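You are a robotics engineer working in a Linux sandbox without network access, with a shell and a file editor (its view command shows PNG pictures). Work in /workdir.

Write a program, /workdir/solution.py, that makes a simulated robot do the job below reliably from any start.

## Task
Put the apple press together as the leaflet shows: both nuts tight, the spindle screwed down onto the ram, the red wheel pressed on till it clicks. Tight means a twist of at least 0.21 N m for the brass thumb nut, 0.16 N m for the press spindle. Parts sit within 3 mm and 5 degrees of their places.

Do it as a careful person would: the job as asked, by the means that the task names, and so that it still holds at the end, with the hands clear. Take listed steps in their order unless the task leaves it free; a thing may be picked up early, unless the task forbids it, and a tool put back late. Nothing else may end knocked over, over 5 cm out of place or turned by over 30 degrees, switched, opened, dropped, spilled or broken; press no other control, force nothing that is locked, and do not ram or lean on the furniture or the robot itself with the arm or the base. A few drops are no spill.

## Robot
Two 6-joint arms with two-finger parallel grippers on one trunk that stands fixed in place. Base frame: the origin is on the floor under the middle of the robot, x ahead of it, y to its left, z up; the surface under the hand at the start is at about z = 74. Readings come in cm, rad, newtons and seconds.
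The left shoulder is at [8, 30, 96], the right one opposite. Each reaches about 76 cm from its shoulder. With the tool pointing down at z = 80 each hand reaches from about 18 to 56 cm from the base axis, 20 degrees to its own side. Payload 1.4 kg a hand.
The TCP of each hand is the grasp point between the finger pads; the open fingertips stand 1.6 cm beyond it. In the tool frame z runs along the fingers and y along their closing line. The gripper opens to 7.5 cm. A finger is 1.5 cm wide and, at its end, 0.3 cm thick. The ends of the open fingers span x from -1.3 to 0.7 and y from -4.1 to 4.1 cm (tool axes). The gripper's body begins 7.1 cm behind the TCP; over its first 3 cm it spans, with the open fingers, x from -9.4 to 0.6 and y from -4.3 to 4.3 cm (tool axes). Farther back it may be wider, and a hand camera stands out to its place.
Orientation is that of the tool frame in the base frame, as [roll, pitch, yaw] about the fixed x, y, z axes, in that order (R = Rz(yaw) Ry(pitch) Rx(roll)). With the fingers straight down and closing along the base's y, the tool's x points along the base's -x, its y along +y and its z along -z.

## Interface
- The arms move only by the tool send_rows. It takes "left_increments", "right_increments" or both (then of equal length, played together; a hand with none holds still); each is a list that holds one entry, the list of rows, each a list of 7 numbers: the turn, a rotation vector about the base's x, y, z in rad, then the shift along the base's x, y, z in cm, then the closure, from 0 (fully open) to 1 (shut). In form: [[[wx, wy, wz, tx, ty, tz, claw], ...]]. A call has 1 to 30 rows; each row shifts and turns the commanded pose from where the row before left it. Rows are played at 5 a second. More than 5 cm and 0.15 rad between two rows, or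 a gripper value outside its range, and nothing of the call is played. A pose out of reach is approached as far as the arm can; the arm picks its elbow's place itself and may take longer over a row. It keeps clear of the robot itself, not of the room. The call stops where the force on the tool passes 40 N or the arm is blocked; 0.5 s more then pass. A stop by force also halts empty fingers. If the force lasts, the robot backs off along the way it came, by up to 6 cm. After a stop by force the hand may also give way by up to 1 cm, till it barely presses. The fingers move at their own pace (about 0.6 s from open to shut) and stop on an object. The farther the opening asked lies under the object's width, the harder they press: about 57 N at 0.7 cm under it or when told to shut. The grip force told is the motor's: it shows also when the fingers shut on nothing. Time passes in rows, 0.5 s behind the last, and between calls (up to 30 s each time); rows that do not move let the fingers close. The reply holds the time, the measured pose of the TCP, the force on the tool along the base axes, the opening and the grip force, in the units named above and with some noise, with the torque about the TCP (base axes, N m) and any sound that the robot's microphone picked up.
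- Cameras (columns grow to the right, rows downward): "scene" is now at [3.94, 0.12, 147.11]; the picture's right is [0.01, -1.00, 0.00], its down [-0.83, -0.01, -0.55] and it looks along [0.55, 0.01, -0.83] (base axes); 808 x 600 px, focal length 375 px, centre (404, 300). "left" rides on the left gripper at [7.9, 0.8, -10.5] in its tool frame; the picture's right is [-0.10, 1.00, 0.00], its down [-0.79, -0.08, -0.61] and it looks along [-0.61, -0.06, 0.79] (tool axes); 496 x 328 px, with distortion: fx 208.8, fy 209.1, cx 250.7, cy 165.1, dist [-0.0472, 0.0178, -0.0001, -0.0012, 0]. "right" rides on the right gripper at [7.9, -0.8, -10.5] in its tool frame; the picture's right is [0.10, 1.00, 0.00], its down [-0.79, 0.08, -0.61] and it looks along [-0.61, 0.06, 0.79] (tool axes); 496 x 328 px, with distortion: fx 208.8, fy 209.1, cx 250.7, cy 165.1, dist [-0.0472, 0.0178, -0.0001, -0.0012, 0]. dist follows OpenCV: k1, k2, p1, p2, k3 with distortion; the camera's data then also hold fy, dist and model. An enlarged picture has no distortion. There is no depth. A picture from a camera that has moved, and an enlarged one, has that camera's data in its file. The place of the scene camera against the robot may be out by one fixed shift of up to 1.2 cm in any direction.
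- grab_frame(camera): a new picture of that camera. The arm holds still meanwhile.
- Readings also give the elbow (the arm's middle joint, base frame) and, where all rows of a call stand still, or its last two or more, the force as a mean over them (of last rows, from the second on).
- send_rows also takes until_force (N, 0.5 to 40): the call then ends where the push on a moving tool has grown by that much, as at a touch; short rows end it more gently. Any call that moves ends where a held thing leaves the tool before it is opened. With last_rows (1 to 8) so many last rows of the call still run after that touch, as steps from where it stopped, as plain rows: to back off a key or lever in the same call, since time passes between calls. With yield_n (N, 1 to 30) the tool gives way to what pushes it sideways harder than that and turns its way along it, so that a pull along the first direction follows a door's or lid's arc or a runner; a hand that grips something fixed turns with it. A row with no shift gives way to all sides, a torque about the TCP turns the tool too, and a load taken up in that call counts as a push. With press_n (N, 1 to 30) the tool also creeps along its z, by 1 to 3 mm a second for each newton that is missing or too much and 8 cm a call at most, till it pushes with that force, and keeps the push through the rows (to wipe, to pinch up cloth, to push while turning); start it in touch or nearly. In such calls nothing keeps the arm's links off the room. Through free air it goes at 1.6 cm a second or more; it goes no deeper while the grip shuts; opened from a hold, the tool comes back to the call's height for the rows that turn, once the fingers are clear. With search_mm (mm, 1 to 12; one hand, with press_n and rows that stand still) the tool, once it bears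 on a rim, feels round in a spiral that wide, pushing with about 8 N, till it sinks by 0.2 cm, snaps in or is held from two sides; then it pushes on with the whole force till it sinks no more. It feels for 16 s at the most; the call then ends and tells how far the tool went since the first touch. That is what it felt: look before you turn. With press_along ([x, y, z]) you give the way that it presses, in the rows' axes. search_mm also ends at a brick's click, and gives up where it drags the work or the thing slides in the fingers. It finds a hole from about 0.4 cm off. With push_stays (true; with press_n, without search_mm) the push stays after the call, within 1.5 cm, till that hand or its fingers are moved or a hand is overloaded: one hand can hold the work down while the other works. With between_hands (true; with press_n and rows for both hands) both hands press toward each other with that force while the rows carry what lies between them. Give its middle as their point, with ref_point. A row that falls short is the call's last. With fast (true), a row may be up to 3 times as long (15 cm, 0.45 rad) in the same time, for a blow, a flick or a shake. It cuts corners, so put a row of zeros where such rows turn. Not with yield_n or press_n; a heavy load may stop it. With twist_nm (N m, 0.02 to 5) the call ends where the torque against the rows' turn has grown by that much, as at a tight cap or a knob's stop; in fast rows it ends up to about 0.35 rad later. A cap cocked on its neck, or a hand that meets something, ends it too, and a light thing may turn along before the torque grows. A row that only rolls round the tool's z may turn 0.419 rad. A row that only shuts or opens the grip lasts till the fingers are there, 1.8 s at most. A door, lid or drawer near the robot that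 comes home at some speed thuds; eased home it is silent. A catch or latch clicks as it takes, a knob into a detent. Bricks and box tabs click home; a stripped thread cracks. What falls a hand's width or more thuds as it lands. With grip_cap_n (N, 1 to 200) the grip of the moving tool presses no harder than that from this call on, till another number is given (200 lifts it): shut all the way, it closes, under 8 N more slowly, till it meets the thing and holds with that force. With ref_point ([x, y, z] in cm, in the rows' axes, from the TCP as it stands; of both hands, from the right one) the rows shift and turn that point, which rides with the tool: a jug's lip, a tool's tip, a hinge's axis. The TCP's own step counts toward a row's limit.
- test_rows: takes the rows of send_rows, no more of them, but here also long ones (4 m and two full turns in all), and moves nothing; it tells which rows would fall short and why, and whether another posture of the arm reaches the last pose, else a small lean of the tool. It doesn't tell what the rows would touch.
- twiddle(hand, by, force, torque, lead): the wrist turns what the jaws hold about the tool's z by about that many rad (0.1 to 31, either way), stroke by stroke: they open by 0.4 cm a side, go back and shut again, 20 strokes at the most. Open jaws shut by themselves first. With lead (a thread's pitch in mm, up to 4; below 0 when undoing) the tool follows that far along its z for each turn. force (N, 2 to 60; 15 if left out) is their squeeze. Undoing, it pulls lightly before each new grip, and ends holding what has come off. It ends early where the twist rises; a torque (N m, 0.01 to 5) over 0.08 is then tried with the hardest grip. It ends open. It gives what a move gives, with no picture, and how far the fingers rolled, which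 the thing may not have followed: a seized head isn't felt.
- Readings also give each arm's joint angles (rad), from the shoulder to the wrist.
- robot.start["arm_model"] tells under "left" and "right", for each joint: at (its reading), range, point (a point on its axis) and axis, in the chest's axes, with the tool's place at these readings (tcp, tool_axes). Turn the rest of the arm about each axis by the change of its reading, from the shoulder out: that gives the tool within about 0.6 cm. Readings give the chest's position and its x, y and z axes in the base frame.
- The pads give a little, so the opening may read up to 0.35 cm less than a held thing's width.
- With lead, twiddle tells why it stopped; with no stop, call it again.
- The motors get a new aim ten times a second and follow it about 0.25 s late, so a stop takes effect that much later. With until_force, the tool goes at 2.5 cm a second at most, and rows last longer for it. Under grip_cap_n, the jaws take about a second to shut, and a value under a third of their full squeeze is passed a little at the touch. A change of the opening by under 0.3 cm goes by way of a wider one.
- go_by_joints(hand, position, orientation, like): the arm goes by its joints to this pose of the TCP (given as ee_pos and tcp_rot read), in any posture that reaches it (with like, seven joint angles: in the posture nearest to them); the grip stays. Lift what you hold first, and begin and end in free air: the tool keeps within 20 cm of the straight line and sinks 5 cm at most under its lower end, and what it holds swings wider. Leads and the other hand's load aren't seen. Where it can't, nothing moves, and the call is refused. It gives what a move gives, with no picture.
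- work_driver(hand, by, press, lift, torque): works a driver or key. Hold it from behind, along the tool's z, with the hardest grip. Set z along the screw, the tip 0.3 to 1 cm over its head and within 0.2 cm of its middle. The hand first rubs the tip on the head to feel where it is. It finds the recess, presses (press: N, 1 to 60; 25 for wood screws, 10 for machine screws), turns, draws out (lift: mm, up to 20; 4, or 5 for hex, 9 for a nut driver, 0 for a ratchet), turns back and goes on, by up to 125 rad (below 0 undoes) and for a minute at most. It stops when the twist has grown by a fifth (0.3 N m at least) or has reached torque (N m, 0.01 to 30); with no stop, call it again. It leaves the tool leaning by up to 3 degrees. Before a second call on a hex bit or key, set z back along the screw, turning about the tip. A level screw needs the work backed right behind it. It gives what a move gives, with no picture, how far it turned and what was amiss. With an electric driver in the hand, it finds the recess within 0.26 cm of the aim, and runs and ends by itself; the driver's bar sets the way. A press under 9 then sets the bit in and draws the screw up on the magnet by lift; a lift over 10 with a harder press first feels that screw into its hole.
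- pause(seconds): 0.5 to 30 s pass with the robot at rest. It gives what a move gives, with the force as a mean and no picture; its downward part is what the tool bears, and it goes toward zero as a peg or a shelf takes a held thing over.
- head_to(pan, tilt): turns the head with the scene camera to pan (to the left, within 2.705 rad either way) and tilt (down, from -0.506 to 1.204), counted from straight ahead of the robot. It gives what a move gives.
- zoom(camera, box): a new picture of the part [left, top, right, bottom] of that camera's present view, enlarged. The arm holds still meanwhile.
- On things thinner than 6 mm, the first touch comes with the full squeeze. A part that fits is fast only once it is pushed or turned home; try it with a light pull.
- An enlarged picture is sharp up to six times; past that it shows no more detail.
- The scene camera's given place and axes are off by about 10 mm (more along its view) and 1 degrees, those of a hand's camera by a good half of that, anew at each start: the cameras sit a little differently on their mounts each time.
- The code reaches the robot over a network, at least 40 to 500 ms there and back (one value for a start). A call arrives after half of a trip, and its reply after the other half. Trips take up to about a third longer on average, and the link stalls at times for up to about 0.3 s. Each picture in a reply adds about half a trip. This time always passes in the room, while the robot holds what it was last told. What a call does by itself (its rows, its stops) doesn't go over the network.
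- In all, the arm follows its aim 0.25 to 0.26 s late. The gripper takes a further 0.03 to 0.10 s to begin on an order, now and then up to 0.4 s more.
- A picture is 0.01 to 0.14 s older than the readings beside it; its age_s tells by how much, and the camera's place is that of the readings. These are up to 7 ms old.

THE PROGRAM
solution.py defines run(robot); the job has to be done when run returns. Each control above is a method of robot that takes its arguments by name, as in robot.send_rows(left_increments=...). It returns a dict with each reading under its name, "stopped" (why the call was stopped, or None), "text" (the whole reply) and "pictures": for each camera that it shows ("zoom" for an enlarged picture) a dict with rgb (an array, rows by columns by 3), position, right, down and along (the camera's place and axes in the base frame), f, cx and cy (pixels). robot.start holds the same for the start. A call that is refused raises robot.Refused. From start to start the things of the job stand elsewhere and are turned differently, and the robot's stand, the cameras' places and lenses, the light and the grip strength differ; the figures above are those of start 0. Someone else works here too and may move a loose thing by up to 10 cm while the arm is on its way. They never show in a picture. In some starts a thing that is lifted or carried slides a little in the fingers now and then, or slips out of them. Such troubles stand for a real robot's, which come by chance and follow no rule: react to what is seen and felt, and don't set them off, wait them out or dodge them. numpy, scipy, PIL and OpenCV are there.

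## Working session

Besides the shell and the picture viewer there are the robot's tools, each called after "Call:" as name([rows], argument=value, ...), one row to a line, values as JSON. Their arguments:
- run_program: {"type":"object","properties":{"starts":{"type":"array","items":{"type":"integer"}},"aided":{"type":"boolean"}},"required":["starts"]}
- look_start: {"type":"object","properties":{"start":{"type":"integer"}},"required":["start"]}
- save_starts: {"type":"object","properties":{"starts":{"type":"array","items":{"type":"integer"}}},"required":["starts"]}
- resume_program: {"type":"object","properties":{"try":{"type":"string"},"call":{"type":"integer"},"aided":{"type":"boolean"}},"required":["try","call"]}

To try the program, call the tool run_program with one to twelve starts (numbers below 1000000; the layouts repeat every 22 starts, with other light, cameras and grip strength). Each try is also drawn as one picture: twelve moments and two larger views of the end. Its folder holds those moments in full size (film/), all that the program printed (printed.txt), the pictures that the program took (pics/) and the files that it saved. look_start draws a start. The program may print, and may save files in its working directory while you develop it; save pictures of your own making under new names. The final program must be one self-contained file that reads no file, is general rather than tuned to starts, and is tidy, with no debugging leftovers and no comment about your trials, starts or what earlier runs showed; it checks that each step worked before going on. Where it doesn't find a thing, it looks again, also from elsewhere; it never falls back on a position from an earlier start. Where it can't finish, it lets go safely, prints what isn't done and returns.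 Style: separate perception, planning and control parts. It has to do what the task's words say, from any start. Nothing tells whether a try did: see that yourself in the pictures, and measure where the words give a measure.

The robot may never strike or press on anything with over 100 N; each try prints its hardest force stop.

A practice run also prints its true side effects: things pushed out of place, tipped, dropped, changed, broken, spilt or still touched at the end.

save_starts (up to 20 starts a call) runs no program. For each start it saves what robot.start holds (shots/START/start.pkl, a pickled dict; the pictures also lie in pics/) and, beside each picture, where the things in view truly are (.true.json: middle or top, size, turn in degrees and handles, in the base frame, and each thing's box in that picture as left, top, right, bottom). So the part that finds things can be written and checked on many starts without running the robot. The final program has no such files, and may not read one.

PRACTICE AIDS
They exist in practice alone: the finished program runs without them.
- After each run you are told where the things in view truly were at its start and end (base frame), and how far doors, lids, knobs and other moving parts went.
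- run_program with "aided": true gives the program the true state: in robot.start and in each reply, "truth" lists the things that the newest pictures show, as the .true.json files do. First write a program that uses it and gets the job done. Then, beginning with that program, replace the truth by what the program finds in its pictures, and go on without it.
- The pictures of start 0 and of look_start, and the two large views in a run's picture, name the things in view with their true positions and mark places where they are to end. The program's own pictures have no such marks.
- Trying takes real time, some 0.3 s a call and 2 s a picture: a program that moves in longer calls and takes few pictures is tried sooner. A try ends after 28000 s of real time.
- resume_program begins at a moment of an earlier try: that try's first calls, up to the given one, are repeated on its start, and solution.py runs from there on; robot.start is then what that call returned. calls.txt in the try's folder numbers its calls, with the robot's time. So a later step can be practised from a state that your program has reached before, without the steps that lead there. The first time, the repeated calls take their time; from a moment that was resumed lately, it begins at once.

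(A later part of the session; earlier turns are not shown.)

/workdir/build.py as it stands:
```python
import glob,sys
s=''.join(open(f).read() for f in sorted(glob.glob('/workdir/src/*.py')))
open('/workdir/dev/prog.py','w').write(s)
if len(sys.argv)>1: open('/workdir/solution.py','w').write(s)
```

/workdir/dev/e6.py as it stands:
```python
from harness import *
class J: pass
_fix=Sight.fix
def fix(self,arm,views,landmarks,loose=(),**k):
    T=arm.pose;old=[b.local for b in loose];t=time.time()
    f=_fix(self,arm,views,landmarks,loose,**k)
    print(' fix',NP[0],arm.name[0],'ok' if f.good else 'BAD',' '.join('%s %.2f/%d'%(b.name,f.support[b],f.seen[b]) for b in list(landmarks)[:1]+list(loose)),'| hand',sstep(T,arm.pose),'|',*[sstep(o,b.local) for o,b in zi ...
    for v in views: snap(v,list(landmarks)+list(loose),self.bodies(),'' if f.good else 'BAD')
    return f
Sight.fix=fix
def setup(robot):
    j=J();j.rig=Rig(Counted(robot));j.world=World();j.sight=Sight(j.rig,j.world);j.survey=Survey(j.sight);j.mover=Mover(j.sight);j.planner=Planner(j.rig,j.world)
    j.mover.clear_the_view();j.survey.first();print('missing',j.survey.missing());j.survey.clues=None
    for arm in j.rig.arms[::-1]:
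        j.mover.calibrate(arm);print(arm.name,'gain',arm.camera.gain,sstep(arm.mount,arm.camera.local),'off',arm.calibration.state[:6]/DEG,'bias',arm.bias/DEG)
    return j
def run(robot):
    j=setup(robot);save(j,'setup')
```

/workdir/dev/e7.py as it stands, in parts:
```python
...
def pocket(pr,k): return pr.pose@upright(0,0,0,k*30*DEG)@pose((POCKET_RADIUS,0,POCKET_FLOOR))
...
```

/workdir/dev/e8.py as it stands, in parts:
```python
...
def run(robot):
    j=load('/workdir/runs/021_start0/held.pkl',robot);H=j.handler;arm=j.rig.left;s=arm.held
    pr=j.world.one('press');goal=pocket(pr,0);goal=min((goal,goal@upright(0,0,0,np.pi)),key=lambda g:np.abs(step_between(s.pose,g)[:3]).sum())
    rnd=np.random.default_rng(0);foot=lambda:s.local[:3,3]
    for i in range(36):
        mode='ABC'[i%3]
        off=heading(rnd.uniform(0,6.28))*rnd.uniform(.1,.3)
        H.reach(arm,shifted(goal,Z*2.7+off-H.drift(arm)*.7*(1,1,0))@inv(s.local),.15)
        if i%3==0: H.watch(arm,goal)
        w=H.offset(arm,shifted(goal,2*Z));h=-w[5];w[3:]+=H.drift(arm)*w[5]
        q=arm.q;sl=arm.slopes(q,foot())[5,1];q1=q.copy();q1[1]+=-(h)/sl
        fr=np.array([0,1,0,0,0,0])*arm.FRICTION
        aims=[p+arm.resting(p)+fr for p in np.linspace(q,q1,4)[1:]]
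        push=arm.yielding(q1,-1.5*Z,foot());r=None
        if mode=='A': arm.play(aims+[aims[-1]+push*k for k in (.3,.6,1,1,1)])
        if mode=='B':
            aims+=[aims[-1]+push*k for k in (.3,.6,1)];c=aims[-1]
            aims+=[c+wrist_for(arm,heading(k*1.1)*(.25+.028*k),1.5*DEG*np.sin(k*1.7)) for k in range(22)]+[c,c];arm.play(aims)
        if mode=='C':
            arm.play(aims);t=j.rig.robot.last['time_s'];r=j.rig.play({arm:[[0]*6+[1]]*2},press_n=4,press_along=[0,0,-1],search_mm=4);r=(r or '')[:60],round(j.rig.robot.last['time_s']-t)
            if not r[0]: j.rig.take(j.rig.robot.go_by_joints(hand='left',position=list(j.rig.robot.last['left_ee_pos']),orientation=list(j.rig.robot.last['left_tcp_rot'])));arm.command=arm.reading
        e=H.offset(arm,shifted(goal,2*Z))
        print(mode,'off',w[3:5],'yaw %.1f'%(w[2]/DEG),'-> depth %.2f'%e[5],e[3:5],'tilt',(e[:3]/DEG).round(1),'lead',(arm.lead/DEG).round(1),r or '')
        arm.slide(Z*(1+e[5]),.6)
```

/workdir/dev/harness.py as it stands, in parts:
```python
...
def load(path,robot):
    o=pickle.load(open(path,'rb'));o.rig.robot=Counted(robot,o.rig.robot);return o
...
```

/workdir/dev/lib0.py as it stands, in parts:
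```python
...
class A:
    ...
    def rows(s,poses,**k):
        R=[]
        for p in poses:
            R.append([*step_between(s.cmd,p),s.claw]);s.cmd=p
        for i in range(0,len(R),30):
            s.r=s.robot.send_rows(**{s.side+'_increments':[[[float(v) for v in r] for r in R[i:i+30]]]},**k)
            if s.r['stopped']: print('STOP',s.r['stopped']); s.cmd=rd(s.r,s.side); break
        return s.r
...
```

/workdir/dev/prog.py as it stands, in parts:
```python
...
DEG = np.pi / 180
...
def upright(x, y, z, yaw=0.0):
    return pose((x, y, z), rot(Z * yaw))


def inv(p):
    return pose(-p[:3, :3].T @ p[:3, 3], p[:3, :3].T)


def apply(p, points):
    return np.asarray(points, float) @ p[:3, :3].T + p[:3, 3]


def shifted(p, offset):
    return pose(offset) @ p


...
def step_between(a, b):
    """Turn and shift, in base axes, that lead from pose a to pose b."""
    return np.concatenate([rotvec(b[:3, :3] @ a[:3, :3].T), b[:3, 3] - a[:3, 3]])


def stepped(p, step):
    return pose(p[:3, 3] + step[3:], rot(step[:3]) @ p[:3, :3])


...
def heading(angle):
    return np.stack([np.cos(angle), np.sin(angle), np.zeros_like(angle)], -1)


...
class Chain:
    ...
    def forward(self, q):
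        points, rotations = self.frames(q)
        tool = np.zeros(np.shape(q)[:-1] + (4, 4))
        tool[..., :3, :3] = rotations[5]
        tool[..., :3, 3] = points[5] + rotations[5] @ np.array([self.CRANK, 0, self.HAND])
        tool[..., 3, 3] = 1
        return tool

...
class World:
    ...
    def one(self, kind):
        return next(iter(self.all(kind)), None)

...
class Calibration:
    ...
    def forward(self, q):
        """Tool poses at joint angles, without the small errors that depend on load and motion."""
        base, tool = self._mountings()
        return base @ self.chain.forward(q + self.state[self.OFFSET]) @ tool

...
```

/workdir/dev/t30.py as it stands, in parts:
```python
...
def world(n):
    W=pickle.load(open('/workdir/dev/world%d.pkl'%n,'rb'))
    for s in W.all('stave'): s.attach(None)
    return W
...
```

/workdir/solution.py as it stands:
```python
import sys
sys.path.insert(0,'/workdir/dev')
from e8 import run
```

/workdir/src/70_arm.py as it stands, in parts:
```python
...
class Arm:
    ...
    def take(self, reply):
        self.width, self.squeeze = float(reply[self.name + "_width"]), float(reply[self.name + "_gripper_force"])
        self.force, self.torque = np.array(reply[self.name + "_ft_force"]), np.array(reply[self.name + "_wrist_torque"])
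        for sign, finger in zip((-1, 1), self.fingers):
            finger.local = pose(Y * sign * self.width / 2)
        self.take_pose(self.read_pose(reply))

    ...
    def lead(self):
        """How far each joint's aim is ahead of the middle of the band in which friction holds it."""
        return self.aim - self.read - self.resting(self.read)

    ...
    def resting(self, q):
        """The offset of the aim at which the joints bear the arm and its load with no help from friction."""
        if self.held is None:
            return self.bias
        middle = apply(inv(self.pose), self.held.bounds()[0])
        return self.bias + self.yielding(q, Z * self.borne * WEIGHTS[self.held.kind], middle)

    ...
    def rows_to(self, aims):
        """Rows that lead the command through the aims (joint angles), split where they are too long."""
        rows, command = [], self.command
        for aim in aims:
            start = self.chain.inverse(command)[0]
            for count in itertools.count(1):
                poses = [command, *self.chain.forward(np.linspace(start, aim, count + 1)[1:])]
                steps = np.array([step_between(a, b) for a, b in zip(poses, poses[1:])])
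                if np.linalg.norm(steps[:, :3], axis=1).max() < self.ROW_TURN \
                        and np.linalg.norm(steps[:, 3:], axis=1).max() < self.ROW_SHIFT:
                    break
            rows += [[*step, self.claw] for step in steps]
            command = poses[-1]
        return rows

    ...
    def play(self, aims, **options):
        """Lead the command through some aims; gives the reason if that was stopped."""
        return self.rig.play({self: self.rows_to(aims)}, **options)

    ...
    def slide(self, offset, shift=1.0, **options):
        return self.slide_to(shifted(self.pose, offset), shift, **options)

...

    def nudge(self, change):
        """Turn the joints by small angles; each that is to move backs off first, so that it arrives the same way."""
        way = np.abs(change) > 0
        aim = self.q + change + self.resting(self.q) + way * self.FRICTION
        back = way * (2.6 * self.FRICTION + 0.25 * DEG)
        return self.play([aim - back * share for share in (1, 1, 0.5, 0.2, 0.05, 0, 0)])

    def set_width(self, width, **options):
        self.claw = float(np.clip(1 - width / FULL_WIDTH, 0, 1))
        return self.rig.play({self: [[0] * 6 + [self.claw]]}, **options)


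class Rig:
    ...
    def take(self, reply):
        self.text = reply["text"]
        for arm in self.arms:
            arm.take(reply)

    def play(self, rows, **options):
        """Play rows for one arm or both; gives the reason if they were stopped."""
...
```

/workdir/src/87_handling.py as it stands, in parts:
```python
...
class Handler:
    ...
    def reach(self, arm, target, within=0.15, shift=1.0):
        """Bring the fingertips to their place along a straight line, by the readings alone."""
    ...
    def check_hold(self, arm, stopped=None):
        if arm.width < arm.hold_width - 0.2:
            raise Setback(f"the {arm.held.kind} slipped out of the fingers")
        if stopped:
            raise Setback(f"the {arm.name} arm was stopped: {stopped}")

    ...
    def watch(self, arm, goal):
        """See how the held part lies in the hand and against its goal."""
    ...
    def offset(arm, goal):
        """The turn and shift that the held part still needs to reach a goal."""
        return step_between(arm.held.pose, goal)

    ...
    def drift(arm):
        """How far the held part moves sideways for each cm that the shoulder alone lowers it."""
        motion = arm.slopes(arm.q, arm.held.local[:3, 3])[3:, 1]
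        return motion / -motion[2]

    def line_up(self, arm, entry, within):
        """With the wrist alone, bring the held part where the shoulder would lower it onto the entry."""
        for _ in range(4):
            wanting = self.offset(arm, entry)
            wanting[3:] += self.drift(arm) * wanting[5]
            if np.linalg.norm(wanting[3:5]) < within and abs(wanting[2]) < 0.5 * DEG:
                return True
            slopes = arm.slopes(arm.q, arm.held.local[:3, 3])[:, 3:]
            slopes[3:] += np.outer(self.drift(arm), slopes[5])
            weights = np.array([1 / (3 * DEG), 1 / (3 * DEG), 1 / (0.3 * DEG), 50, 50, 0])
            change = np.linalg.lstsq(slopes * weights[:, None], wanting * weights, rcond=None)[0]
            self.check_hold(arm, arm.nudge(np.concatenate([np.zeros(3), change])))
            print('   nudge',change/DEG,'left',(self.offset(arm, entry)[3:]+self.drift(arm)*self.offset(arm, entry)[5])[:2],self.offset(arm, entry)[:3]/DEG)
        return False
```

```bash
cd /workdir && grep -v fix runs/022_start0/printed.txt | sort -s -k1,1 | cut -c1-200
```

```text
A off [0.09 0.01] yaw -0.0 -> depth 0.08 [ 0.1  -0.07] tilt [-0.7 -0.8  0. ] lead [ 0.   1.3  0.3  1.1 -0.3 -0.1] 
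A off [0.11 0.24] yaw 0.0 -> depth 0.04 [0.07 0.28] tilt [-0.  -0.3  0.1] lead [-0.   1.3  0.4  1.2 -0.2 -0.1] 
A off [0.21 0.65] yaw 0.8 -> depth 0.07 [0.32 0.77] tilt [ 0.2 -1.7  1. ] lead [ 0.1  1.3  0.5  0.8  0.1 -0. ] 
A off [0.51 0.16] yaw 0.6 -> depth 0.09 [0.57 0.24] tilt [-0.1 -1.5  0.7] lead [ 0.1  1.3  0.3  1.2 -0.1  0. ] 
A off [0.3  0.43] yaw 0.4 -> depth 0.09 [0.3  0.52] tilt [-0.  -1.6  0.5] lead [ 0.1  1.2  0.6  1.  -0.1  0. ] 
A off [0.41 0.52] yaw 0.5 -> depth 0.11 [0.53 0.56] tilt [-0.1 -2.1  0.6] lead [ 0.1  1.3  0.4  0.9 -0.1  0. ] 
A off [0.82 0.27] yaw 0.7 -> depth 0.13 [0.83 0.39] tilt [-0.  -2.6  0.9] lead [ 0.   1.2  0.4  1.2 -0.  -0.1] 
A off [0.57 0.33] yaw 0.5 -> depth 0.16 [0.62 0.41] tilt [-0.2 -1.6  0.8] lead [ 0.   1.2  0.4  1.2 -0.  -0.1] 
A off [-0.15  0.2 ] yaw 0.5 -> depth 0.13 [-0.08  0.33] tilt [ 0.2 -1.6  0.8] lead [ 0.   1.3  0.2  1.4  0.1 -0. ] 
A off [0.37 0.12] yaw 0.2 -> depth 0.16 [0.42 0.19] tilt [-0.1 -2.   0.5] lead [ 0.   1.3  0.2  1.5 -0.  -0.1] 
A off [0.41 0.19] yaw 0.5 -> depth 0.14 [0.47 0.21] tilt [-0.4 -1.8  0.6] lead [ 0.1  1.2  0.5  1.  -0.2  0. ] 
A off [ 0.24 -0.19] yaw -0.5 -> depth 0.10 [ 0.29 -0.24] tilt [-0.1 -2.9 -0.6] lead [ 0.   1.3  0.5  1.  -0.3  0.1] 
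B off [-0.01 -0.03] yaw 0.2 -> depth 0.19 [-0.04 -0.02] tilt [-0.3 -1.   0.1] lead [-0.2  1.1  0.6  1.  -0.1  0.1] 
B off [0.25 0.06] yaw 0.1 -> depth 0.07 [0.2  0.11] tilt [-0.3 -0.8  0.3] lead [-0.   1.1  0.8  0.9 -0.2 -0.1] 
B off [0.22 0.4 ] yaw 0.4 -> depth 0.08 [0.24 0.47] tilt [-0.2 -1.2  0.6] lead [ 0.   1.1  0.8  0.8 -0.1 -0.1] 
B off [0.08 0.37] yaw 0.5 -> depth 0.07 [0.04 0.28] tilt [-0.2 -0.8  0.2] lead [ 0.   1.3  0.3  1.2 -0.6  0.2] 
B off [-0.18  0.42] yaw 0.1 -> depth 0.08 [-0.23  0.43] tilt [-0.1 -1.1 -0.3] lead [ 0.   0.9  1.1  0.4 -0.5  0.4] 
B off [-0.05  0.07] yaw 0.3 -> depth 0.10 [0.04 0.05] tilt [-0.3 -1.  -0.1] lead [-0.   1.2  0.7  0.5 -0.4  0.5] 
B off [0.09 0.4 ] yaw 0.6 -> depth 0.13 [0.13 0.42] tilt [-0.2 -1.2  0.7] lead [ 0.   1.1  0.7  0.8 -0.2 -0.1] 
B off [0.39 0.19] yaw 0.4 -> depth 0.11 [ 0.32 -0.03] tilt [-0.7 -0.7  0.1] lead [ 0.   1.1  0.6  0.9 -0.8 -0.2] 
B off [0.05 0.25] yaw 0.3 -> depth 0.12 [0.06 0.36] tilt [ 0.1 -1.   0.6] lead [-0.1  1.2  0.5  1.3  0.  -0.2] 
B off [0.21 0.09] yaw 0.3 -> depth 0.14 [0.14 0.09] tilt [ 0.2 -0.4  0.2] lead [-0.   1.2  0.3  1.6 -0.4  0. ] 
B off [0.02 0.19] yaw 0.5 -> depth 0.13 [0.04 0.06] tilt [-0.5 -1.   0.4] lead [ 0.   1.1  0.7  0.8 -0.5 -0. ] 
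B off [ 0.08 -0.07] yaw -0.3 -> depth 0.11 [ 0.06 -0.42] tilt [-0.7 -0.9 -0.8] lead [ 0.   1.2  0.4  1.1 -1.  -0.2] 
C off [-0.19  0.14] yaw -0.0 -> depth 1.97 [-1.89 -0.33] tilt [ 1.4  3.4 -0.8] lead [-0.   0.2  0.1  0.   0.  -0. ] ('stopped in row 2 (left hand): it sank and bears again, or is', 12)
C off [0.17 0.16] yaw 0.3 -> depth -0.15 [-1.55  1.24] tilt [ 4.   7.7 -0.6] lead [-0.   0.2  0.1  0.1  0.  -0. ] ('', 18)
C off [0.03 0.34] yaw 0.3 -> depth 0.07 [-0.96  1.08] tilt [ 1.7  4.1 -0.3] lead [-0.   0.2  0.1  0.   0.  -0. ] ('', 18)
C off [0.26 0.43] yaw 0.4 -> depth -0.07 [-0.9   1.24] tilt [ 3.4  5.5 -0.1] lead [-0.   0.2  0.1  0.1  0.  -0. ] ('', 18)
C off [0.02 0.32] yaw -0.2 -> depth -0.10 [-1.41  1.36] tilt [ 2.8  5.5 -2.2] lead [-0.   0.2  0.1  0.   0.  -0. ] ('', 20)
C off [0.26 0.  ] yaw -0.0 -> depth -0.08 [-1.08  0.83] tilt [ 4.3  7.7 -2.2] lead [-0.   0.2  0.1  0.1  0.  -0. ] ('', 18)
C off [0.39 0.14] yaw 0.4 -> depth -0.06 [-0.9   1.33] tilt [ 3.6  6.8 -0.5] lead [-0.   0.2  0.1  0.1  0.  -0. ] ('', 18)
C off [0.12 0.01] yaw 0.5 -> depth -0.00 [-1.2   0.97] tilt [ 2.4  5.4 -0.6] lead [-0.   0.2  0.1  0.1  0.  -0. ] ('', 18)
C off [0.13 0.06] yaw 0.2 -> depth -0.04 [-1.22  1.11] tilt [ 2.6  5.6 -0.7] lead [-0.   0.2  0.1  0.1  0.  -0. ] ('', 19)
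C off [0.09 0.04] yaw 0.1 -> depth -0.17 [-1.58  1.33] tilt [ 4.2  7.6 -2.2] lead [-0.   0.2  0.1  0.1  0.  -0. ] ('', 19)
C off [ 0.2  -0.17] yaw 0.3 -> depth 1.75 [-0.8   0.03] tilt [ 0.4  1.6 -0.1] lead [-0.   0.2  0.1  0.   0.  -0. ] ('stopped in row 2 (left hand): it sank and bears again, or is', 7)
C off [0.19 0.22] yaw 0.0 -> depth -0.09 [-1.69  1.56] tilt [ 4.5  8.6 -2.6] lead [-0.   0.2  0.1  0.1  0.  -0. ] ('', 19)
```

```bash
cd /workdir && cat > dev/e9.py <<'EOF'
from e7 import *
def run(robot):
    j=load('/workdir/runs/021_start0/held.pkl',robot);H=j.handler;arm=j.rig.left;s=arm.held
    rnd=np.random.default_rng(0);foot=s.local[:3,3];w=np.array([0,0,0,1,1,1])*DEG
    P={'ease1.3':-1.3*np.array([1,1,.7,.45,.28,.16,.08,.03,0,0]),'step1.3':[-1.3,-1.3,0,0],'ramp2':[-2,-2,-1.3,-.65,0,0],'ease2':[-2,-2,-1.2,-.55,-.15,0,0],
       'dith1':[1.1,-1,.9,-.8,.7,-.6,.5,-.4,.3,0,0],'dith2':[1.5,-1.4,1.3,-1.2,1.1,-1,.9,-.8,.7,-.6,.5,-.4,0,0],'dithslow':np.repeat([.9,-.8,.7,-.6,.5,-.4,0],2)}
    q0=arm.read+arm.resting(arm.q)
    for name,prof in P.items():
        E=[];L=[]
        for i in range(9):
            q=q0+rnd.normal(0,.25,6)*w;arm.play([q+o*w for o in prof])
            E.append(apply(arm.reading,foot)-apply(arm.command,foot));L.append((q-arm.read)/DEG)
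        E=E[1:];L=L[1:];print(name,'foot std',np.std(E,0),'lead',np.mean(L,0)[3:],'std',np.std(L,0))
EOF
sed -i 's/from e8/from e9/' solution.py
```

```text
(no output)
```

Call:
resume_program(try="021_start0", call=52)

```text
start 0: the program ran to its end; ended at 284 s after 63 calls; force stops 0; side effects: press stave4 is still touched; picture: runs/023_start0/film.png
truly, at the start (base frame, cm): oak stave middle [34.3, 33.3, 79.6], turned -90.0 degrees; oak stave middle [34.3, 29.1, 79.6], turned -90.0 degrees; oak stave middle [34.3, 24.9, 79.6], turned -90.0 degrees; oak stave middle [34.3, 20.7, 79.6], turned -90.0 degrees; oak stave middle [39.5, 33.3, 79.6], turned -90.0 degrees; oak stave middle [39.5, 29.1, 79.6], turned -90.0 degrees; oak stave middle [39.5, 24.9, 79.6], turned -90.0 degrees; oak stave middle [39.5, 20.7, 79.6], turned -90.0 degrees; oak stave middle [44.7, 33.3, 79.6], turned -90.0 degrees; oak stave middle [44.7, 29.1, 79.6], turned -90.0 degrees; oak stave middle [44.7, 24.9, 79.6], turned -90.0 degrees; oak stave middle [44.7, 20.7, 79.6], turned -90.0 degrees; black hoop middle [58.7, 24.9, 74.8], turned 89.0 degrees; flanged hoop middle [63.2, -29.2, 74.8], turned 173.0 degrees; pressing ram middle [40.4, -19.7, 78.9], turned 99.0 degrees; cross beam middle [30.8, -25.8, 75.6], turned -90.0 degrees
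truly, at the end (base frame, cm): oak stave middle [34.3, 29.1, 79.6], turned -90.0 degrees; oak stave middle [34.3, 24.9, 79.6], turned -90.0 degrees; oak stave middle [58.7, -0.3, 86.8], turned -90.0 degrees; oak stave middle [39.5, 24.9, 79.6], turned -90.0 degrees; oak stave middle [39.5, 20.7, 79.6], turned -90.0 degrees; oak stave middle [44.7, 24.9, 79.6], turned -90.0 degrees; oak stave middle [44.7, 20.7, 79.6], turned -90.0 degrees; black hoop middle [58.7, 24.9, 74.8], turned 89.0 degrees; flanged hoop middle [63.2, -29.2, 74.8], turned 173.0 degrees; pressing ram middle [40.4, -19.7, 78.9], turned 99.0 degrees; cross beam middle [30.8, -25.8, 75.6], turned -90.0 degrees; brass thumb nut middle [49.2, -19.0, 74.8], turned 92.0 degrees; brass thumb nut middle [47.9, -35.8, 74.8], turned -45.0 degrees; press spindle middle [63.2, -6.2, 79.1], turned -5.0 degrees; red wheel middle [55.5, -47.3, 75.3], turned 129.0 degrees; leaflet middle [84.2, 6.1, 87.3], turned -95.0 degrees
ease1.3 foot std [0.09 0.07 0.08] lead [0.06 0.41 0.29] std [0.03 0.03 0.09 0.24 0.13 0.14]
step1.3 foot std [0.12 0.09 0.09] lead [0.03 0.19 0.26] std [0.05 0.05 0.1  0.36 0.15 0.18]
ramp2 foot std [0.09 0.07 0.06] lead [0.22 0.41 0.37] std [0.04 0.05 0.09 0.22 0.12 0.15]
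ease2 foot std [0.13 0.07 0.12] lead [0.25 0.44 0.31] std [0.06 0.03 0.09 0.23 0.11 0.11]
dith1 foot std [0.07 0.04 0.05] lead [-0.48 -0.08 -0.13] std [0.03 0.04 0.12 0.25 0.11 0.11]
dith2 foot std [0.08 0.08 0.06] lead [-0.32 -0.02 -0.05] std [0.05 0.03 0.1  0.23 0.11 0.06]
dithslow foot std [0.1  0.08 0.07] lead [-0.36 -0.03 -0.03] std [0.02 0.05 0.13 0.21 0.11 0.1 ]
```

```bash
cd /workdir && python3 - <<'EOF'
p='/workdir/src/70_arm.py';s=open(p).read()
a=s.index('    def nudge(');b=s.index('    def set_width(')
s=s[:a]+'''    def shake_to(self, aim):
        """Shake the wrist less and less about an aim, so that friction leaves it near there."""
        wrist = np.array([0, 0, 0, 1, 1, 1]) * DEG
        return self.play([aim + wrist * size for size in (1.1, -1, 0.9, -0.8, 0.7, -0.6, 0.5, -0.4, 0.3, 0, 0)])

'''+s[b:]
open(p,'w').write(s)
p='/workdir/src/87_handling.py';s=open(p).read()
a=s.index('    def line_up(')
s=s[:a]+'''    def wanting(self, arm, entry):
        """The turn and the sideways shift by which the shoulder alone would miss the entry."""
        step = self.offset(arm, entry)
        step[3:] += self.drift(arm) * step[5]
        return step

    def line_up(self, arm, entry, within, tries=6):
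        """With the wrist alone, bring the held part where the shoulder would lower it onto the entry."""
        weights = np.array([1 / (3 * DEG), 1 / (3 * DEG), 1 / (0.3 * DEG), 50, 50, 0])
        for attempt in range(tries + 1):
            wanting = self.wanting(arm, entry)
            good = np.linalg.norm(wanting[3:5]) < within and abs(wanting[2]) < 0.6 * DEG
            if good or attempt == tries:
                return good
            slopes = arm.slopes(arm.q, arm.held.local[:3, 3])[:, 3:]
            slopes[3:] += np.outer(self.drift(arm), slopes[5])
            goal = arm.read + np.append(np.zeros(3), np.linalg.lstsq(slopes * weights[:, None], wanting * weights, rcond=None)[0])
            self.check_hold(arm, arm.shake_to(goal + arm.resting(goal)))
            arm.bias[3:] += 0.3 * np.clip(arm.lead[3:], -0.6 * DEG, 0.6 * DEG)

    def dip(self, arm, depth):
        """Lower the held part by the shoulder alone."""
        change = np.eye(6)[1] * depth / -arm.slopes(arm.q, arm.held.local[:3, 3])[5, 1]
        aim = arm.read + arm.resting(arm.q) + np.eye(6)[1] * arm.FRICTION
        return arm.play([aim + change * share for share in np.linspace(0, 1, int(depth / 0.25) + 2)])
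'''
open(p,'w').write(s)
EOF
python3 build.py
cat > dev/e8.py <<'EOF'
from e7 import *
def run(robot):
    j=load('/workdir/runs/021_start0/held.pkl',robot);H=j.handler;arm=j.rig.left;s=arm.held
    pr=j.world.one('press');goal=pocket(pr,0);goal=min((goal,goal@upright(0,0,0,np.pi)),key=lambda g:np.abs(step_between(s.pose,g)[:3]).sum())
    rnd=np.random.default_rng(0);entry=shifted(goal,2*Z)
    for i in range(30):
        off=heading(i*2.4)*(.05+.2*rnd.uniform())
        H.reach(arm,shifted(entry,off-H.drift(arm)*.7)@inv(s.local),.25)
        H.line_up(arm,shifted(entry,off),.1,2);H.watch(arm,goal)
        w=H.wanting(arm,entry);h=-H.offset(arm,entry)[5]
        H.dip(arm,h+.9);e=H.offset(arm,entry)
        print('R','IN ' if e[5]>.35 else 'out','off',w[3:5],'yaw %.1f h %.2f'%(w[2]/DEG,h),'-> depth %.2f'%e[5],e[3:5],'tilt',(e[:3]/DEG).round(1),'lead',(arm.lead/DEG).round(1),'bias',(arm.bias/DEG).round(1)[3:])
        arm.slide(Z*(1+e[5]),.6)
EOF
sed -i 's/from e9/from e8/' solution.py
```

```text
(no output)
```

Call:
resume_program(try="021_start0", call=52)

```text
start 0: the program ran to its end; ended at 526 s after 280 calls; force stops 0; side effects: press stave4 is still touched; picture: runs/024_start0/film.png
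truly, at the start (base frame, cm): oak stave middle [34.3, 33.3, 79.6], turned -90.0 degrees; oak stave middle [34.3, 29.1, 79.6], turned -90.0 degrees; oak stave middle [34.3, 24.9, 79.6], turned -90.0 degrees; oak stave middle [34.3, 20.7, 79.6], turned -90.0 degrees; oak stave middle [39.5, 33.3, 79.6], turned -90.0 degrees; oak stave middle [39.5, 29.1, 79.6], turned -90.0 degrees; oak stave middle [39.5, 24.9, 79.6], turned -90.0 degrees; oak stave middle [39.5, 20.7, 79.6], turned -90.0 degrees; oak stave middle [44.7, 33.3, 79.6], turned -90.0 degrees; oak stave middle [44.7, 29.1, 79.6], turned -90.0 degrees; oak stave middle [44.7, 24.9, 79.6], turned -90.0 degrees; oak stave middle [44.7, 20.7, 79.6], turned -90.0 degrees; black hoop middle [58.7, 24.9, 74.8], turned 89.0 degrees; flanged hoop middle [63.2, -29.2, 74.8], turned 173.0 degrees; pressing ram middle [40.4, -19.7, 78.9], turned 99.0 degrees; cross beam middle [30.8, -25.8, 75.6], turned -90.0 degrees
truly, at the end (base frame, cm): oak stave middle [34.3, 29.1, 79.6], turned -90.0 degrees; oak stave middle [34.3, 24.9, 79.6], turned -90.0 degrees; oak stave middle [58.7, 0.0, 86.2], turned -89.0 degrees; oak stave middle [39.5, 24.9, 79.6], turned -90.0 degrees; oak stave middle [39.5, 20.7, 79.6], turned -90.0 degrees; oak stave middle [44.7, 24.9, 79.6], turned -90.0 degrees; oak stave middle [44.7, 20.7, 79.6], turned -90.0 degrees; black hoop middle [58.7, 24.9, 74.8], turned 89.0 degrees; flanged hoop middle [63.2, -29.2, 74.8], turned 173.0 degrees; pressing ram middle [40.4, -19.7, 78.9], turned 99.0 degrees; cross beam middle [30.8, -25.8, 75.6], turned -90.0 degrees; brass thumb nut middle [49.2, -19.0, 74.8], turned 92.0 degrees; brass thumb nut middle [47.9, -35.8, 74.8], turned -45.0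 degrees; press spindle middle [63.2, -6.2, 79.1], turned -5.0 degrees; red wheel middle [55.5, -47.3, 75.3], turned 129.0 degrees; leaflet middle [84.2, 6.1, 87.3], turned -95.0 degrees
] yaw -0.4 h 1.07 -> depth 0.08 [-0.78  0.06] tilt [ 0.8 -1.4 -0.5] lead [-0.1  1.   0.8 -0.  -0.1 -0. ] bias [-0.4  0.5 -0.5]
 fix 44 l ok press 0.93/1477 stave 0.80/94 | hand turn [-0. -0. -0.] shift [-0.   -0.02  0.02] | turn [-0. -0. -0.] shift [ 0. -0.  0.] 0.3s
R out off [-0.03 -0.19] yaw -0.3 h 0.78 -> depth 0.11 [-0.28 -0.13] tilt [ 0.8 -1.6 -0.4] lead [-0.1  1.2  0.5  0.2 -0.  -0. ] bias [-0.5  0.4 -0.5]
 fix 46 l ok press 0.93/1436 stave 0.79/92 | hand turn [-0.1 -0.  -0. ] shift [ 0.01 -0.04  0.07] | turn [-0.  0. -0.] shift [-0.    0.01 -0.01] 0.3s
R out off [-0.28  0.19] yaw -0.3 h 1.08 -> depth -0.02 [-0.64  0.32] tilt [ 1.  -1.7 -0.4] lead [-0.2  1.2  0.8  0.   0.   0. ] bias [-0.7  0.4 -0.5]
 fix 48 l ok press 0.92/1405 stave 0.82/100 | hand turn [-0.  0. -0.] shift [-0.04 -0.03  0.01] | turn [ 0.  -0.1  0. ] shift [-0.   -0.    0.01] 0.3s
R out off [-0.35 -0.06] yaw -0.2 h 1.19 -> depth -0.02 [-0.74  0.13] tilt [ 1.4 -1.5 -0.2] lead [-0.2  1.1  0.9  0.1  0.2 -0.1] bias [-0.6  0.4 -0.5]
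 fix 50 l ok press 0.93/1449 stave 0.80/99 | hand turn [-0. -0. -0.] shift [-0.05 -0.09  0.02] | turn [0. 0. 0.] shift [ 0.01 -0.   -0.  ] 0.3s
R out off [-0.13  0.04] yaw -0.0 h 1.06 -> depth 0.03 [-0.55  0.16] tilt [ 1.3 -1.8 -0.2] lead [-0.1  1.2  0.4  0.6 -0.1 -0. ] bias [-0.7  0.5 -0.5]
 fix 52 l ok press 0.92/1390 stave 0.81/95 | hand turn [-0.  0. -0.] shift [-0.03 -0.08  0.05] | turn [-0.1  0.  -0. ] shift [ 0.01  0.01 -0.01] 0.3s
R out off [-0.57  0.  ] yaw -0.3 h 1.19 -> depth 0.01 [-1.02  0.13] tilt [ 1.  -1.4 -0.4] lead [-0.2  1.2  0.5  0.6  0.   0. ] bias [-0.7  0.5 -0.6]
 fix 54 l ok press 0.92/1449 stave 0.79/94 | hand turn [ 0. -0. -0.] shift [0.   0.01 0.01] | turn [-0.1  0.  -0.1] shift [-0.   -0.01 -0.01] 0.3s
R out off [-0.14 -0.28] yaw -0.4 h 0.97 -> depth -0.00 [-0.54 -0.15] tilt [ 1.1 -1.5 -0.5] lead [-0.2  1.2  0.7  0.3  0.1 -0. ] bias [-0.7  0.5 -0.6]
 fix 56 l ok press 0.94/1462 stave 0.80/94 | hand turn [-0.  0. -0.] shift [-0.05 -0.08  0.02] | turn [-0. -0.  0.] shift [0.   0.01 0.  ] 0.2s
R out off [-0.13  0.19] yaw -0.0 h 0.95 -> depth 0.03 [-0.57  0.31] tilt [ 0.9 -1.5 -0.3] lead [-0.2  1.   1.   0.  -0.1  0.1] bias [-0.6  0.6 -0.7]
 fix 58 l ok press 0.92/1419 stave 0.81/99 | hand turn [ 0.1 -0.  -0. ] shift [0.02 0.01 0.03] | turn [ 0.1 -0.1 -0. ] shift [-0.02 -0.01  0.02] 0.3s
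R out off [-0.47 -0.16] yaw -0.2 h 1.09 -> depth -0.01 [-0.99 -0.18] tilt [ 1.2 -1.4 -0.6] lead [-0.3  1.1  0.7  0.3 -0.   0. ] bias [-0.7  0.5 -0.6]
```

```bash
cd /workdir && grep -v fix $(ls -d runs/* | tail -1)/printed.txt | sort -s -k2,2 | cut -c1-200
```

```text
R IN  off [-0.12  0.06] yaw 0.2 h 0.71 -> depth 0.64 [-0.09 -0.05] tilt [-0.7 -1.3  0.1] lead [-0.1  0.9  0.2  0.2 -0.1  0. ] bias [-0.   0.1 -0.1]
R IN  off [-0.14 -0.07] yaw 0.1 h 0.53 -> depth 0.58 [-0.11 -0.1 ] tilt [-0.7 -1.1  0.2] lead [-0.1  1.   0.1  0.2  0.1 -0.1] bias [-0.2  0.1 -0.1]
R IN  off [-0.05  0.08] yaw 0.2 h 0.83 -> depth 0.54 [-0.08 -0.01] tilt [-0.6 -1.5  0. ] lead [ 0.   1.   0.1  0.2 -0.2  0. ] bias [-0.3  0.1 -0.2]
R IN  off [ 0.06 -0.13] yaw 0.2 h 0.76 -> depth 0.40 [-0.08 -0.01] tilt [-0.3 -1.2  0.2] lead [-0.1  1.1  0.1  0.6  0.1 -0. ] bias [-0.2  0.1 -0.3]
R IN  off [-0.02  0.14] yaw -0.2 h 0.79 -> depth 0.44 [-0.12  0.05] tilt [ 0.1 -1.3 -0.3] lead [-0.1  1.1  0.1  0.4 -0.2 -0.1] bias [-0.3  0.3 -0.4]
R out off [0.19 0.13] yaw 0.2 h 0.35 -> depth 0.19 [0.13 0.19] tilt [ 0.2 -1.1  0.2] lead [0.1 1.4 0.1 0.2 0.  0. ] bias [-0.2  0.1 -0.1]
R out off [0.19 0.03] yaw 0.0 h 0.39 -> depth 0.20 [-0.08  0.08] tilt [ 0.1 -0.8 -0.1] lead [-0.1  1.1  0.3  0.5 -0.1 -0.1] bias [-0.2  0.2 -0.3]
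R out off [-0.27  0.18] yaw -0.0 h 0.67 -> depth 0.07 [-0.47  0.33] tilt [ 0.1 -0.6 -0. ] lead [-0.   1.2  0.5  0.2  0.   0. ] bias [-0.2  0.1 -0.3]
R out off [0.03 0.16] yaw 0.1 h 0.49 -> depth 0.10 [-0.15  0.27] tilt [ 0.3 -0.8  0.1] lead [-0.1  1.3  0.3  0.3  0.  -0.1] bias [-0.2  0.2 -0.4]
R out off [-0.09  0.2 ] yaw 0.2 h 0.56 -> depth 0.10 [-0.22  0.27] tilt [ 0.3 -1.   0.2] lead [-0.   1.4  0.2  0.2  0.  -0.1] bias [-0.2  0.1 -0.4]
R out off [ 0.32 -0.03] yaw 0.2 h 0.54 -> depth 0.17 [-0.06  0.11] tilt [ 0.5 -1.4 -0.1] lead [-0.1  1.1  0.4  0.6 -0.2  0.1] bias [-0.3  0.2 -0.4]
R out off [-0.16  0.32] yaw 0.1 h 0.63 -> depth 0.09 [-0.29  0.38] tilt [ 1.1 -1.5  0. ] lead [-0.1  1.5  0.1  0.3 -0.   0.1] bias [-0.3  0.4 -0.4]
R out off [-0.22 -0.12] yaw -0.1 h 0.68 -> depth 0.07 [-0.5   0.02] tilt [ 0.3 -1.2 -0.1] lead [-0.   1.1  0.7  0.1 -0.  -0.1] bias [-0.4  0.4 -0.4]
R out off [-0.18 -0.1 ] yaw 0.0 h 0.71 -> depth 0.21 [-0.22 -0.08] tilt [-0.3 -1.3  0. ] lead [-0.1  1.3  0.3 -0.1  0.1  0. ] bias [-0.4  0.3 -0.4]
R out off [-0.08 -0.09] yaw -0.2 h 0.74 -> depth 0.22 [-0.21 -0.  ] tilt [ 0.5 -1.3 -0.2] lead [-0.   1.2  0.4  0.1  0.   0.1] bias [-0.2  0.4 -0.5]
R out off [-0.09  0.15] yaw 0.0 h 0.82 -> depth 0.16 [-0.27  0.11] tilt [ 0.4 -1.3 -0.1] lead [-0.1  1.3  0.2  0.2 -0.  -0. ] bias [-0.3  0.4 -0.5]
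R out off [-0.26 -0.06] yaw -0.0 h 0.94 -> depth 0.06 [-0.55  0.03] tilt [ 0.5 -1.  -0.1] lead [-0.1  1.3  0.4  0.4 -0.  -0.1] bias [-0.4  0.5 -0.5]
R out off [0.11 0.01] yaw -0.0 h 0.46 -> depth 0.24 [-0.12  0.02] tilt [ 0.8 -1.7 -0.2] lead [-0.2  1.   0.6  0.1 -0.   0. ] bias [-0.4  0.5 -0.5]
R out off [-0.32 -0.2 ] yaw -0.2 h 0.76 -> depth 0.07 [-0.51 -0.18] tilt [ 0.4 -1.3 -0.3] lead [-0.2  1.3  0.4  0.1  0.1  0. ] bias [-0.4  0.4 -0.5]
R out off [-0.23 -0.09] yaw -0.1 h 0.71 -> depth 0.13 [-0.28 -0.11] tilt [ 1.2 -2.1 -0.1] lead [-0.1  1.2  0.7 -0.5  0.1 -0. ] bias [-0.3  0.5 -0.6]
R out off [-0.15 -0.09] yaw -0.3 h 0.58 -> depth 0.08 [-0.35 -0.11] tilt [ 0.8 -1.6 -0.4] lead [-0.2  1.4  0.3  0.1 -0.   0. ] bias [-0.5  0.5 -0.5]
R out off [-0.45 -0.02] yaw -0.4 h 1.07 -> depth 0.08 [-0.78  0.06] tilt [ 0.8 -1.4 -0.5] lead [-0.1  1.   0.8 -0.  -0.1 -0. ] bias [-0.4  0.5 -0.5]
R out off [-0.03 -0.19] yaw -0.3 h 0.78 -> depth 0.11 [-0.28 -0.13] tilt [ 0.8 -1.6 -0.4] lead [-0.1  1.2  0.5  0.2 -0.  -0. ] bias [-0.5  0.4 -0.5]
R out off [-0.28  0.19] yaw -0.3 h 1.08 -> depth -0.02 [-0.64  0.32] tilt [ 1.  -1.7 -0.4] lead [-0.2  1.2  0.8  0.   0.   0. ] bias [-0.7  0.4 -0.5]
R out off [-0.35 -0.06] yaw -0.2 h 1.19 -> depth -0.02 [-0.74  0.13] tilt [ 1.4 -1.5 -0.2] lead [-0.2  1.1  0.9  0.1  0.2 -0.1] bias [-0.6  0.4 -0.5]
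R out off [-0.13  0.04] yaw -0.0 h 1.06 -> depth 0.03 [-0.55  0.16] tilt [ 1.3 -1.8 -0.2] lead [-0.1  1.2  0.4  0.6 -0.1 -0. ] bias [-0.7  0.5 -0.5]
R out off [-0.57  0.  ] yaw -0.3 h 1.19 -> depth 0.01 [-1.02  0.13] tilt [ 1.  -1.4 -0.4] lead [-0.2  1.2  0.5  0.6  0.   0. ] bias [-0.7  0.5 -0.6]
R out off [-0.14 -0.28] yaw -0.4 h 0.97 -> depth -0.00 [-0.54 -0.15] tilt [ 1.1 -1.5 -0.5] lead [-0.2  1.2  0.7  0.3  0.1 -0. ] bias [-0.7  0.5 -0.6]
R out off [-0.13  0.19] yaw -0.0 h 0.95 -> depth 0.03 [-0.57  0.31] tilt [ 0.9 -1.5 -0.3] lead [-0.2  1.   1.   0.  -0.1  0.1] bias [-0.6  0.6 -0.7]
R out off [-0.47 -0.16] yaw -0.2 h 1.09 -> depth -0.01 [-0.99 -0.18] tilt [ 1.2 -1.4 -0.6] lead [-0.3  1.1  0.7  0.3 -0.   0. ] bias [-0.7  0.5 -0.6]
```

```bash
cd /workdir && cat > dev/e9.py <<'EOF'
from e7 import *
def run(robot):
    j=load('/workdir/runs/021_start0/held.pkl',robot);H=j.handler;arm=j.rig.left;s=arm.held
    arm.slide(Z*6);foot=s.local[:3,3]
    def probe(tag):
        q=arm.aim;L=[]
        for i in range(3):
            arm.play([q+np.array([.5,1.1,.7,.7,.6,.5])*DEG*a for a in (2,-1.8,1.6,-1.4,1.2,-1,.8,-.6,.4,-.2,0,0)]);L.append((q-arm.read)/DEG)
        print(tag,np.mean(L,0),np.std(L,0))
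    def sync():
        r=j.rig.robot.go_by_joints(hand='left',position=[float(v) for v in arm.command[:3,3]],orientation=[float(v) for v in Rotation.from_matrix(arm.command[:3,:3]).as_euler('xyz')]);j.rig.take(r)
    probe('start');sync();probe('synced');q=arm.aim
    for i in range(30): arm.shake_to(q)
    probe('30 shakes');sync();probe('synced')
    for i in range(30): arm.play([q+np.eye(6)[1]*DEG*k for k in (.3,.6,1,.5,0)])
    probe('30 dips');sync();probe('synced')
    for i in range(30): j.rig.play({arm:[[0]*6+[1]]})
    probe('30 stills');sync();probe('synced')
EOF
sed -i 's/from e8/from e9/' solution.py
```

```text
(no output)
```

Call:
resume_program(try="021_start0", call=52)

```text
start 0: the program ran to its end; ended at 391 s after 119 calls; force stops 0; side effects: press stave4 is still touched; picture: runs/025_start0/film.png
truly, at the start (base frame, cm): oak stave middle [34.3, 33.3, 79.6], turned -90.0 degrees; oak stave middle [34.3, 29.1, 79.6], turned -90.0 degrees; oak stave middle [34.3, 24.9, 79.6], turned -90.0 degrees; oak stave middle [34.3, 20.7, 79.6], turned -90.0 degrees; oak stave middle [39.5, 33.3, 79.6], turned -90.0 degrees; oak stave middle [39.5, 29.1, 79.6], turned -90.0 degrees; oak stave middle [39.5, 24.9, 79.6], turned -90.0 degrees; oak stave middle [39.5, 20.7, 79.6], turned -90.0 degrees; oak stave middle [44.7, 33.3, 79.6], turned -90.0 degrees; oak stave middle [44.7, 29.1, 79.6], turned -90.0 degrees; oak stave middle [44.7, 24.9, 79.6], turned -90.0 degrees; oak stave middle [44.7, 20.7, 79.6], turned -90.0 degrees; black hoop middle [58.7, 24.9, 74.8], turned 89.0 degrees; flanged hoop middle [63.2, -29.2, 74.8], turned 173.0 degrees; pressing ram middle [40.4, -19.7, 78.9], turned 99.0 degrees;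 cross beam middle [30.8, -25.8, 75.6], turned -90.0 degrees
truly, at the end (base frame, cm): oak stave middle [34.3, 29.1, 79.6], turned -90.0 degrees; oak stave middle [34.3, 24.9, 79.6], turned -90.0 degrees; oak stave middle [58.6, 0.0, 93.2], turned -90.0 degrees; oak stave middle [39.5, 24.9, 79.6], turned -90.0 degrees; oak stave middle [39.5, 20.7, 79.6], turned -90.0 degrees; oak stave middle [44.7, 24.9, 79.6], turned -90.0 degrees; oak stave middle [44.7, 20.7, 79.6], turned -90.0 degrees; black hoop middle [58.7, 24.9, 74.8], turned 89.0 degrees; flanged hoop middle [63.2, -29.2, 74.8], turned 173.0 degrees; pressing ram middle [40.4, -19.7, 78.9], turned 99.0 degrees; cross beam middle [30.8, -25.8, 75.6], turned -90.0 degrees; brass thumb nut middle [49.2, -19.0, 74.8], turned 92.0 degrees; brass thumb nut middle [47.9, -35.8, 74.8], turned -45.0 degrees; press spindle middle [63.2, -6.2, 79.1], turned -5.0 degrees; red wheel middle [55.5, -47.3, 75.3], turned 129.0 degrees; leaflet middle [84.2, 6.1, 87.3], turned -95.0 degrees
start [-0.06 -0.28  0.02 -0.23  0.1  -0.14] [0.05 0.17 0.27 0.2  0.04 0.06]
synced [-0.03 -0.33 -0.14  0.01  0.12 -0.02] [0.06 0.2  0.24 0.29 0.07 0.02]
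30 shakes [ 0.33 -0.89 -0.04  0.38 -0.58 -0.22] [0.11 0.11 0.47 0.3  0.04 0.1 ]
synced [-0.06 -0.29 -0.21  0.    0.17  0.03] [0.05 0.02 0.15 0.07 0.03 0.06]
30 dips [ 0.22  0.11  0.12 -1.1  -0.34 -0.23] [0.08 0.1  0.3  0.12 0.12 0.04]
synced [-0.07 -0.3  -0.05 -0.14  0.1  -0.02] [0.03 0.05 0.19 0.14 0.03 0.08]
30 stills [-0.14 -0.43 -0.14 -0.11  0.16 -0.1 ] [0.05 0.2  0.22 0.22 0.06 0.11]
synced [-0.1  -0.29 -0.23  0.13  0.15 -0.05] [0.01 0.1  0.46 0.42 0.06 0.08]
```

```bash
cd /workdir && cat > dev/e9.py <<'EOF'
from e7 import *
def run(robot):
    j=load('/workdir/runs/021_start0/held.pkl',robot);H=j.handler;arm=j.rig.left;s=arm.held
    arm.slide(Z*6);foot=s.local[:3,3]
    def probe(tag):
        q=arm.aim;L=[];S=[]
        for i in range(3):
            arm.play([q+np.array([.5,1.1,.7,.7,.6,.5])*DEG*a for a in (2,-1.8,1.6,-1.4,1.2,-1,.8,-.6,.4,-.2,0,0)]);L.append((q-arm.read)/DEG);S.append(step_between(arm.command,arm.reading)/([DEG]*3+[1]*3))
        print(tag,np.mean(L,0),np.mean(S,0))
    def sync():
        r=j.rig.robot.go_by_joints(hand='left',position=[float(v) for v in arm.command[:3,3]],orientation=[float(v) for v in Rotation.from_matrix(arm.command[:3,:3]).as_euler('xyz')]);j.rig.take(r)
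    sync();probe('synced')
    a=[.01,0,0,0,0,0,1];b=[-.01,0,0,0,0,0,1];c=[0,0,0,0,0,.5,1];d=[0,0,0,0,0,-.5,1]
    for i in range(30): j.rig.play({arm:[c,d]})
    probe('30 round ups');sync()
    for i in range(30): j.rig.play({arm:[a,b]})
    probe('30 round turns');sync()
    for i in range(4): j.rig.play({arm:[a,c,d,b]*7})
    probe('4 long');sync()
    for i in range(4): j.rig.play({arm:[[.0004,0,0,.004,0,0,1]]*30})
    probe('4 tiny (2.75 deg, .48 cm)');sync()
EOF
```

```text
(no output)
```

Call:
resume_program(try="021_start0", call=52)

```text
start 0: the program ran to its end; ended at 307 s after 89 calls; force stops 0; side effects: press stave4 is still touched; picture: runs/026_start0/film.png
truly, at the start (base frame, cm): oak stave middle [34.3, 33.3, 79.6], turned -90.0 degrees; oak stave middle [34.3, 29.1, 79.6], turned -90.0 degrees; oak stave middle [34.3, 24.9, 79.6], turned -90.0 degrees; oak stave middle [34.3, 20.7, 79.6], turned -90.0 degrees; oak stave middle [39.5, 33.3, 79.6], turned -90.0 degrees; oak stave middle [39.5, 29.1, 79.6], turned -90.0 degrees; oak stave middle [39.5, 24.9, 79.6], turned -90.0 degrees; oak stave middle [39.5, 20.7, 79.6], turned -90.0 degrees; oak stave middle [44.7, 33.3, 79.6], turned -90.0 degrees; oak stave middle [44.7, 29.1, 79.6], turned -90.0 degrees; oak stave middle [44.7, 24.9, 79.6], turned -90.0 degrees; oak stave middle [44.7, 20.7, 79.6], turned -90.0 degrees; black hoop middle [58.7, 24.9, 74.8], turned 89.0 degrees; flanged hoop middle [63.2, -29.2, 74.8], turned 173.0 degrees; pressing ram middle [40.4, -19.7, 78.9], turned 99.0 degrees; cross beam middle [30.8, -25.8, 75.6], turned -90.0 degrees
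truly, at the end (base frame, cm): oak stave middle [34.3, 29.1, 79.6], turned -90.0 degrees; oak stave middle [34.3, 24.9, 79.6], turned -90.0 degrees; oak stave middle [58.9, -0.1, 94.2], turned -90.0 degrees; oak stave middle [39.5, 24.9, 79.6], turned -90.0 degrees; oak stave middle [39.5, 20.7, 79.6], turned -90.0 degrees; oak stave middle [44.7, 24.9, 79.6], turned -90.0 degrees; oak stave middle [44.7, 20.7, 79.6], turned -90.0 degrees; black hoop middle [58.7, 24.9, 74.8], turned 89.0 degrees; flanged hoop middle [63.2, -29.2, 74.8], turned 173.0 degrees; pressing ram middle [40.4, -19.7, 78.9], turned 99.0 degrees; cross beam middle [30.8, -25.8, 75.6], turned -90.0 degrees; brass thumb nut middle [49.2, -19.0, 74.8], turned 92.0 degrees; brass thumb nut middle [47.9, -35.8, 74.8], turned -45.0 degrees; press spindle middle [63.2, -6.2, 79.1], turned -5.0 degrees; red wheel middle [55.5, -47.3, 75.3], turned 129.0 degrees; leaflet middle [84.2, 6.1, 87.3], turned -95.0 degrees
synced [-0.06 -0.26 -0.12 -0.15  0.16 -0.08] [ 0.3   0.48 -0.11 -0.04  0.06 -0.39]
30 round ups [-0.1  -0.38 -0.12 -0.05  0.13  0.06] [ 0.2   0.49  0.03  0.01  0.07 -0.49]
30 round turns [-0.05 -0.16 -0.47 -0.06  0.08 -0.11] [ 0.46  0.58 -0.07 -0.1   0.12 -0.51]
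4 long [-0.06 -0.25 -0.08 -0.43  0.12  0.05] [ 0.35  0.66 -0.   -0.1   0.11 -0.43]
4 tiny (2.75 deg, .48 cm) [ 0.22  1.22 -2.52  0.67  0.02  0.46] [-0.01  0.53  0.03 -0.57  0.1  -0.35]
```

```bash
cd /workdir && python3 - <<'EOF'
p='/workdir/src/70_arm.py';s=open(p).read()
s=s.replace('''        """Rows that lead the command through the aims (joint angles), split where they are too long."""
''','''        """Rows that lead the command through the aims (joint angles), rounded as the robot rounds them."""
''')
s=s.replace('''            rows += [[*step, self.claw] for step in steps]
            command = poses[-1]
''','''            for target in poses[1:]:
                step = step_between(command, target)
                rows.append([*step[:3].round(4), *step[3:].round(2), self.claw])
                command = stepped(command, np.array(rows[-1][:6]))
''')
s=s.replace('''    def shake_to(''','''    def anchor(self):
        """Set the command anew, to where the arm stands, after a stop has left it unknown."""
        self.command = self.chain.forward(self.read + self.resting(self.read))
        self.rig.take(self.rig.robot.go_by_joints(hand=self.name, position=self.command[:3, 3].tolist(),
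                                                  orientation=Rotation.from_matrix(self.command[:3, :3]).as_euler("xyz").tolist()))

    def shake_to(''')
open(p,'w').write(s)
EOF
python3 build.py; sed -i 's/H.dip(arm,h+.9)/H.dip(arm,h+1.5)/; s/    rnd=np.random/    arm.anchor();rnd=np.random/; s/range(30)/range(24)/' dev/e8.py; sed -i 's/from e9/from e8/' solution.py
```

```text
(no output)
```

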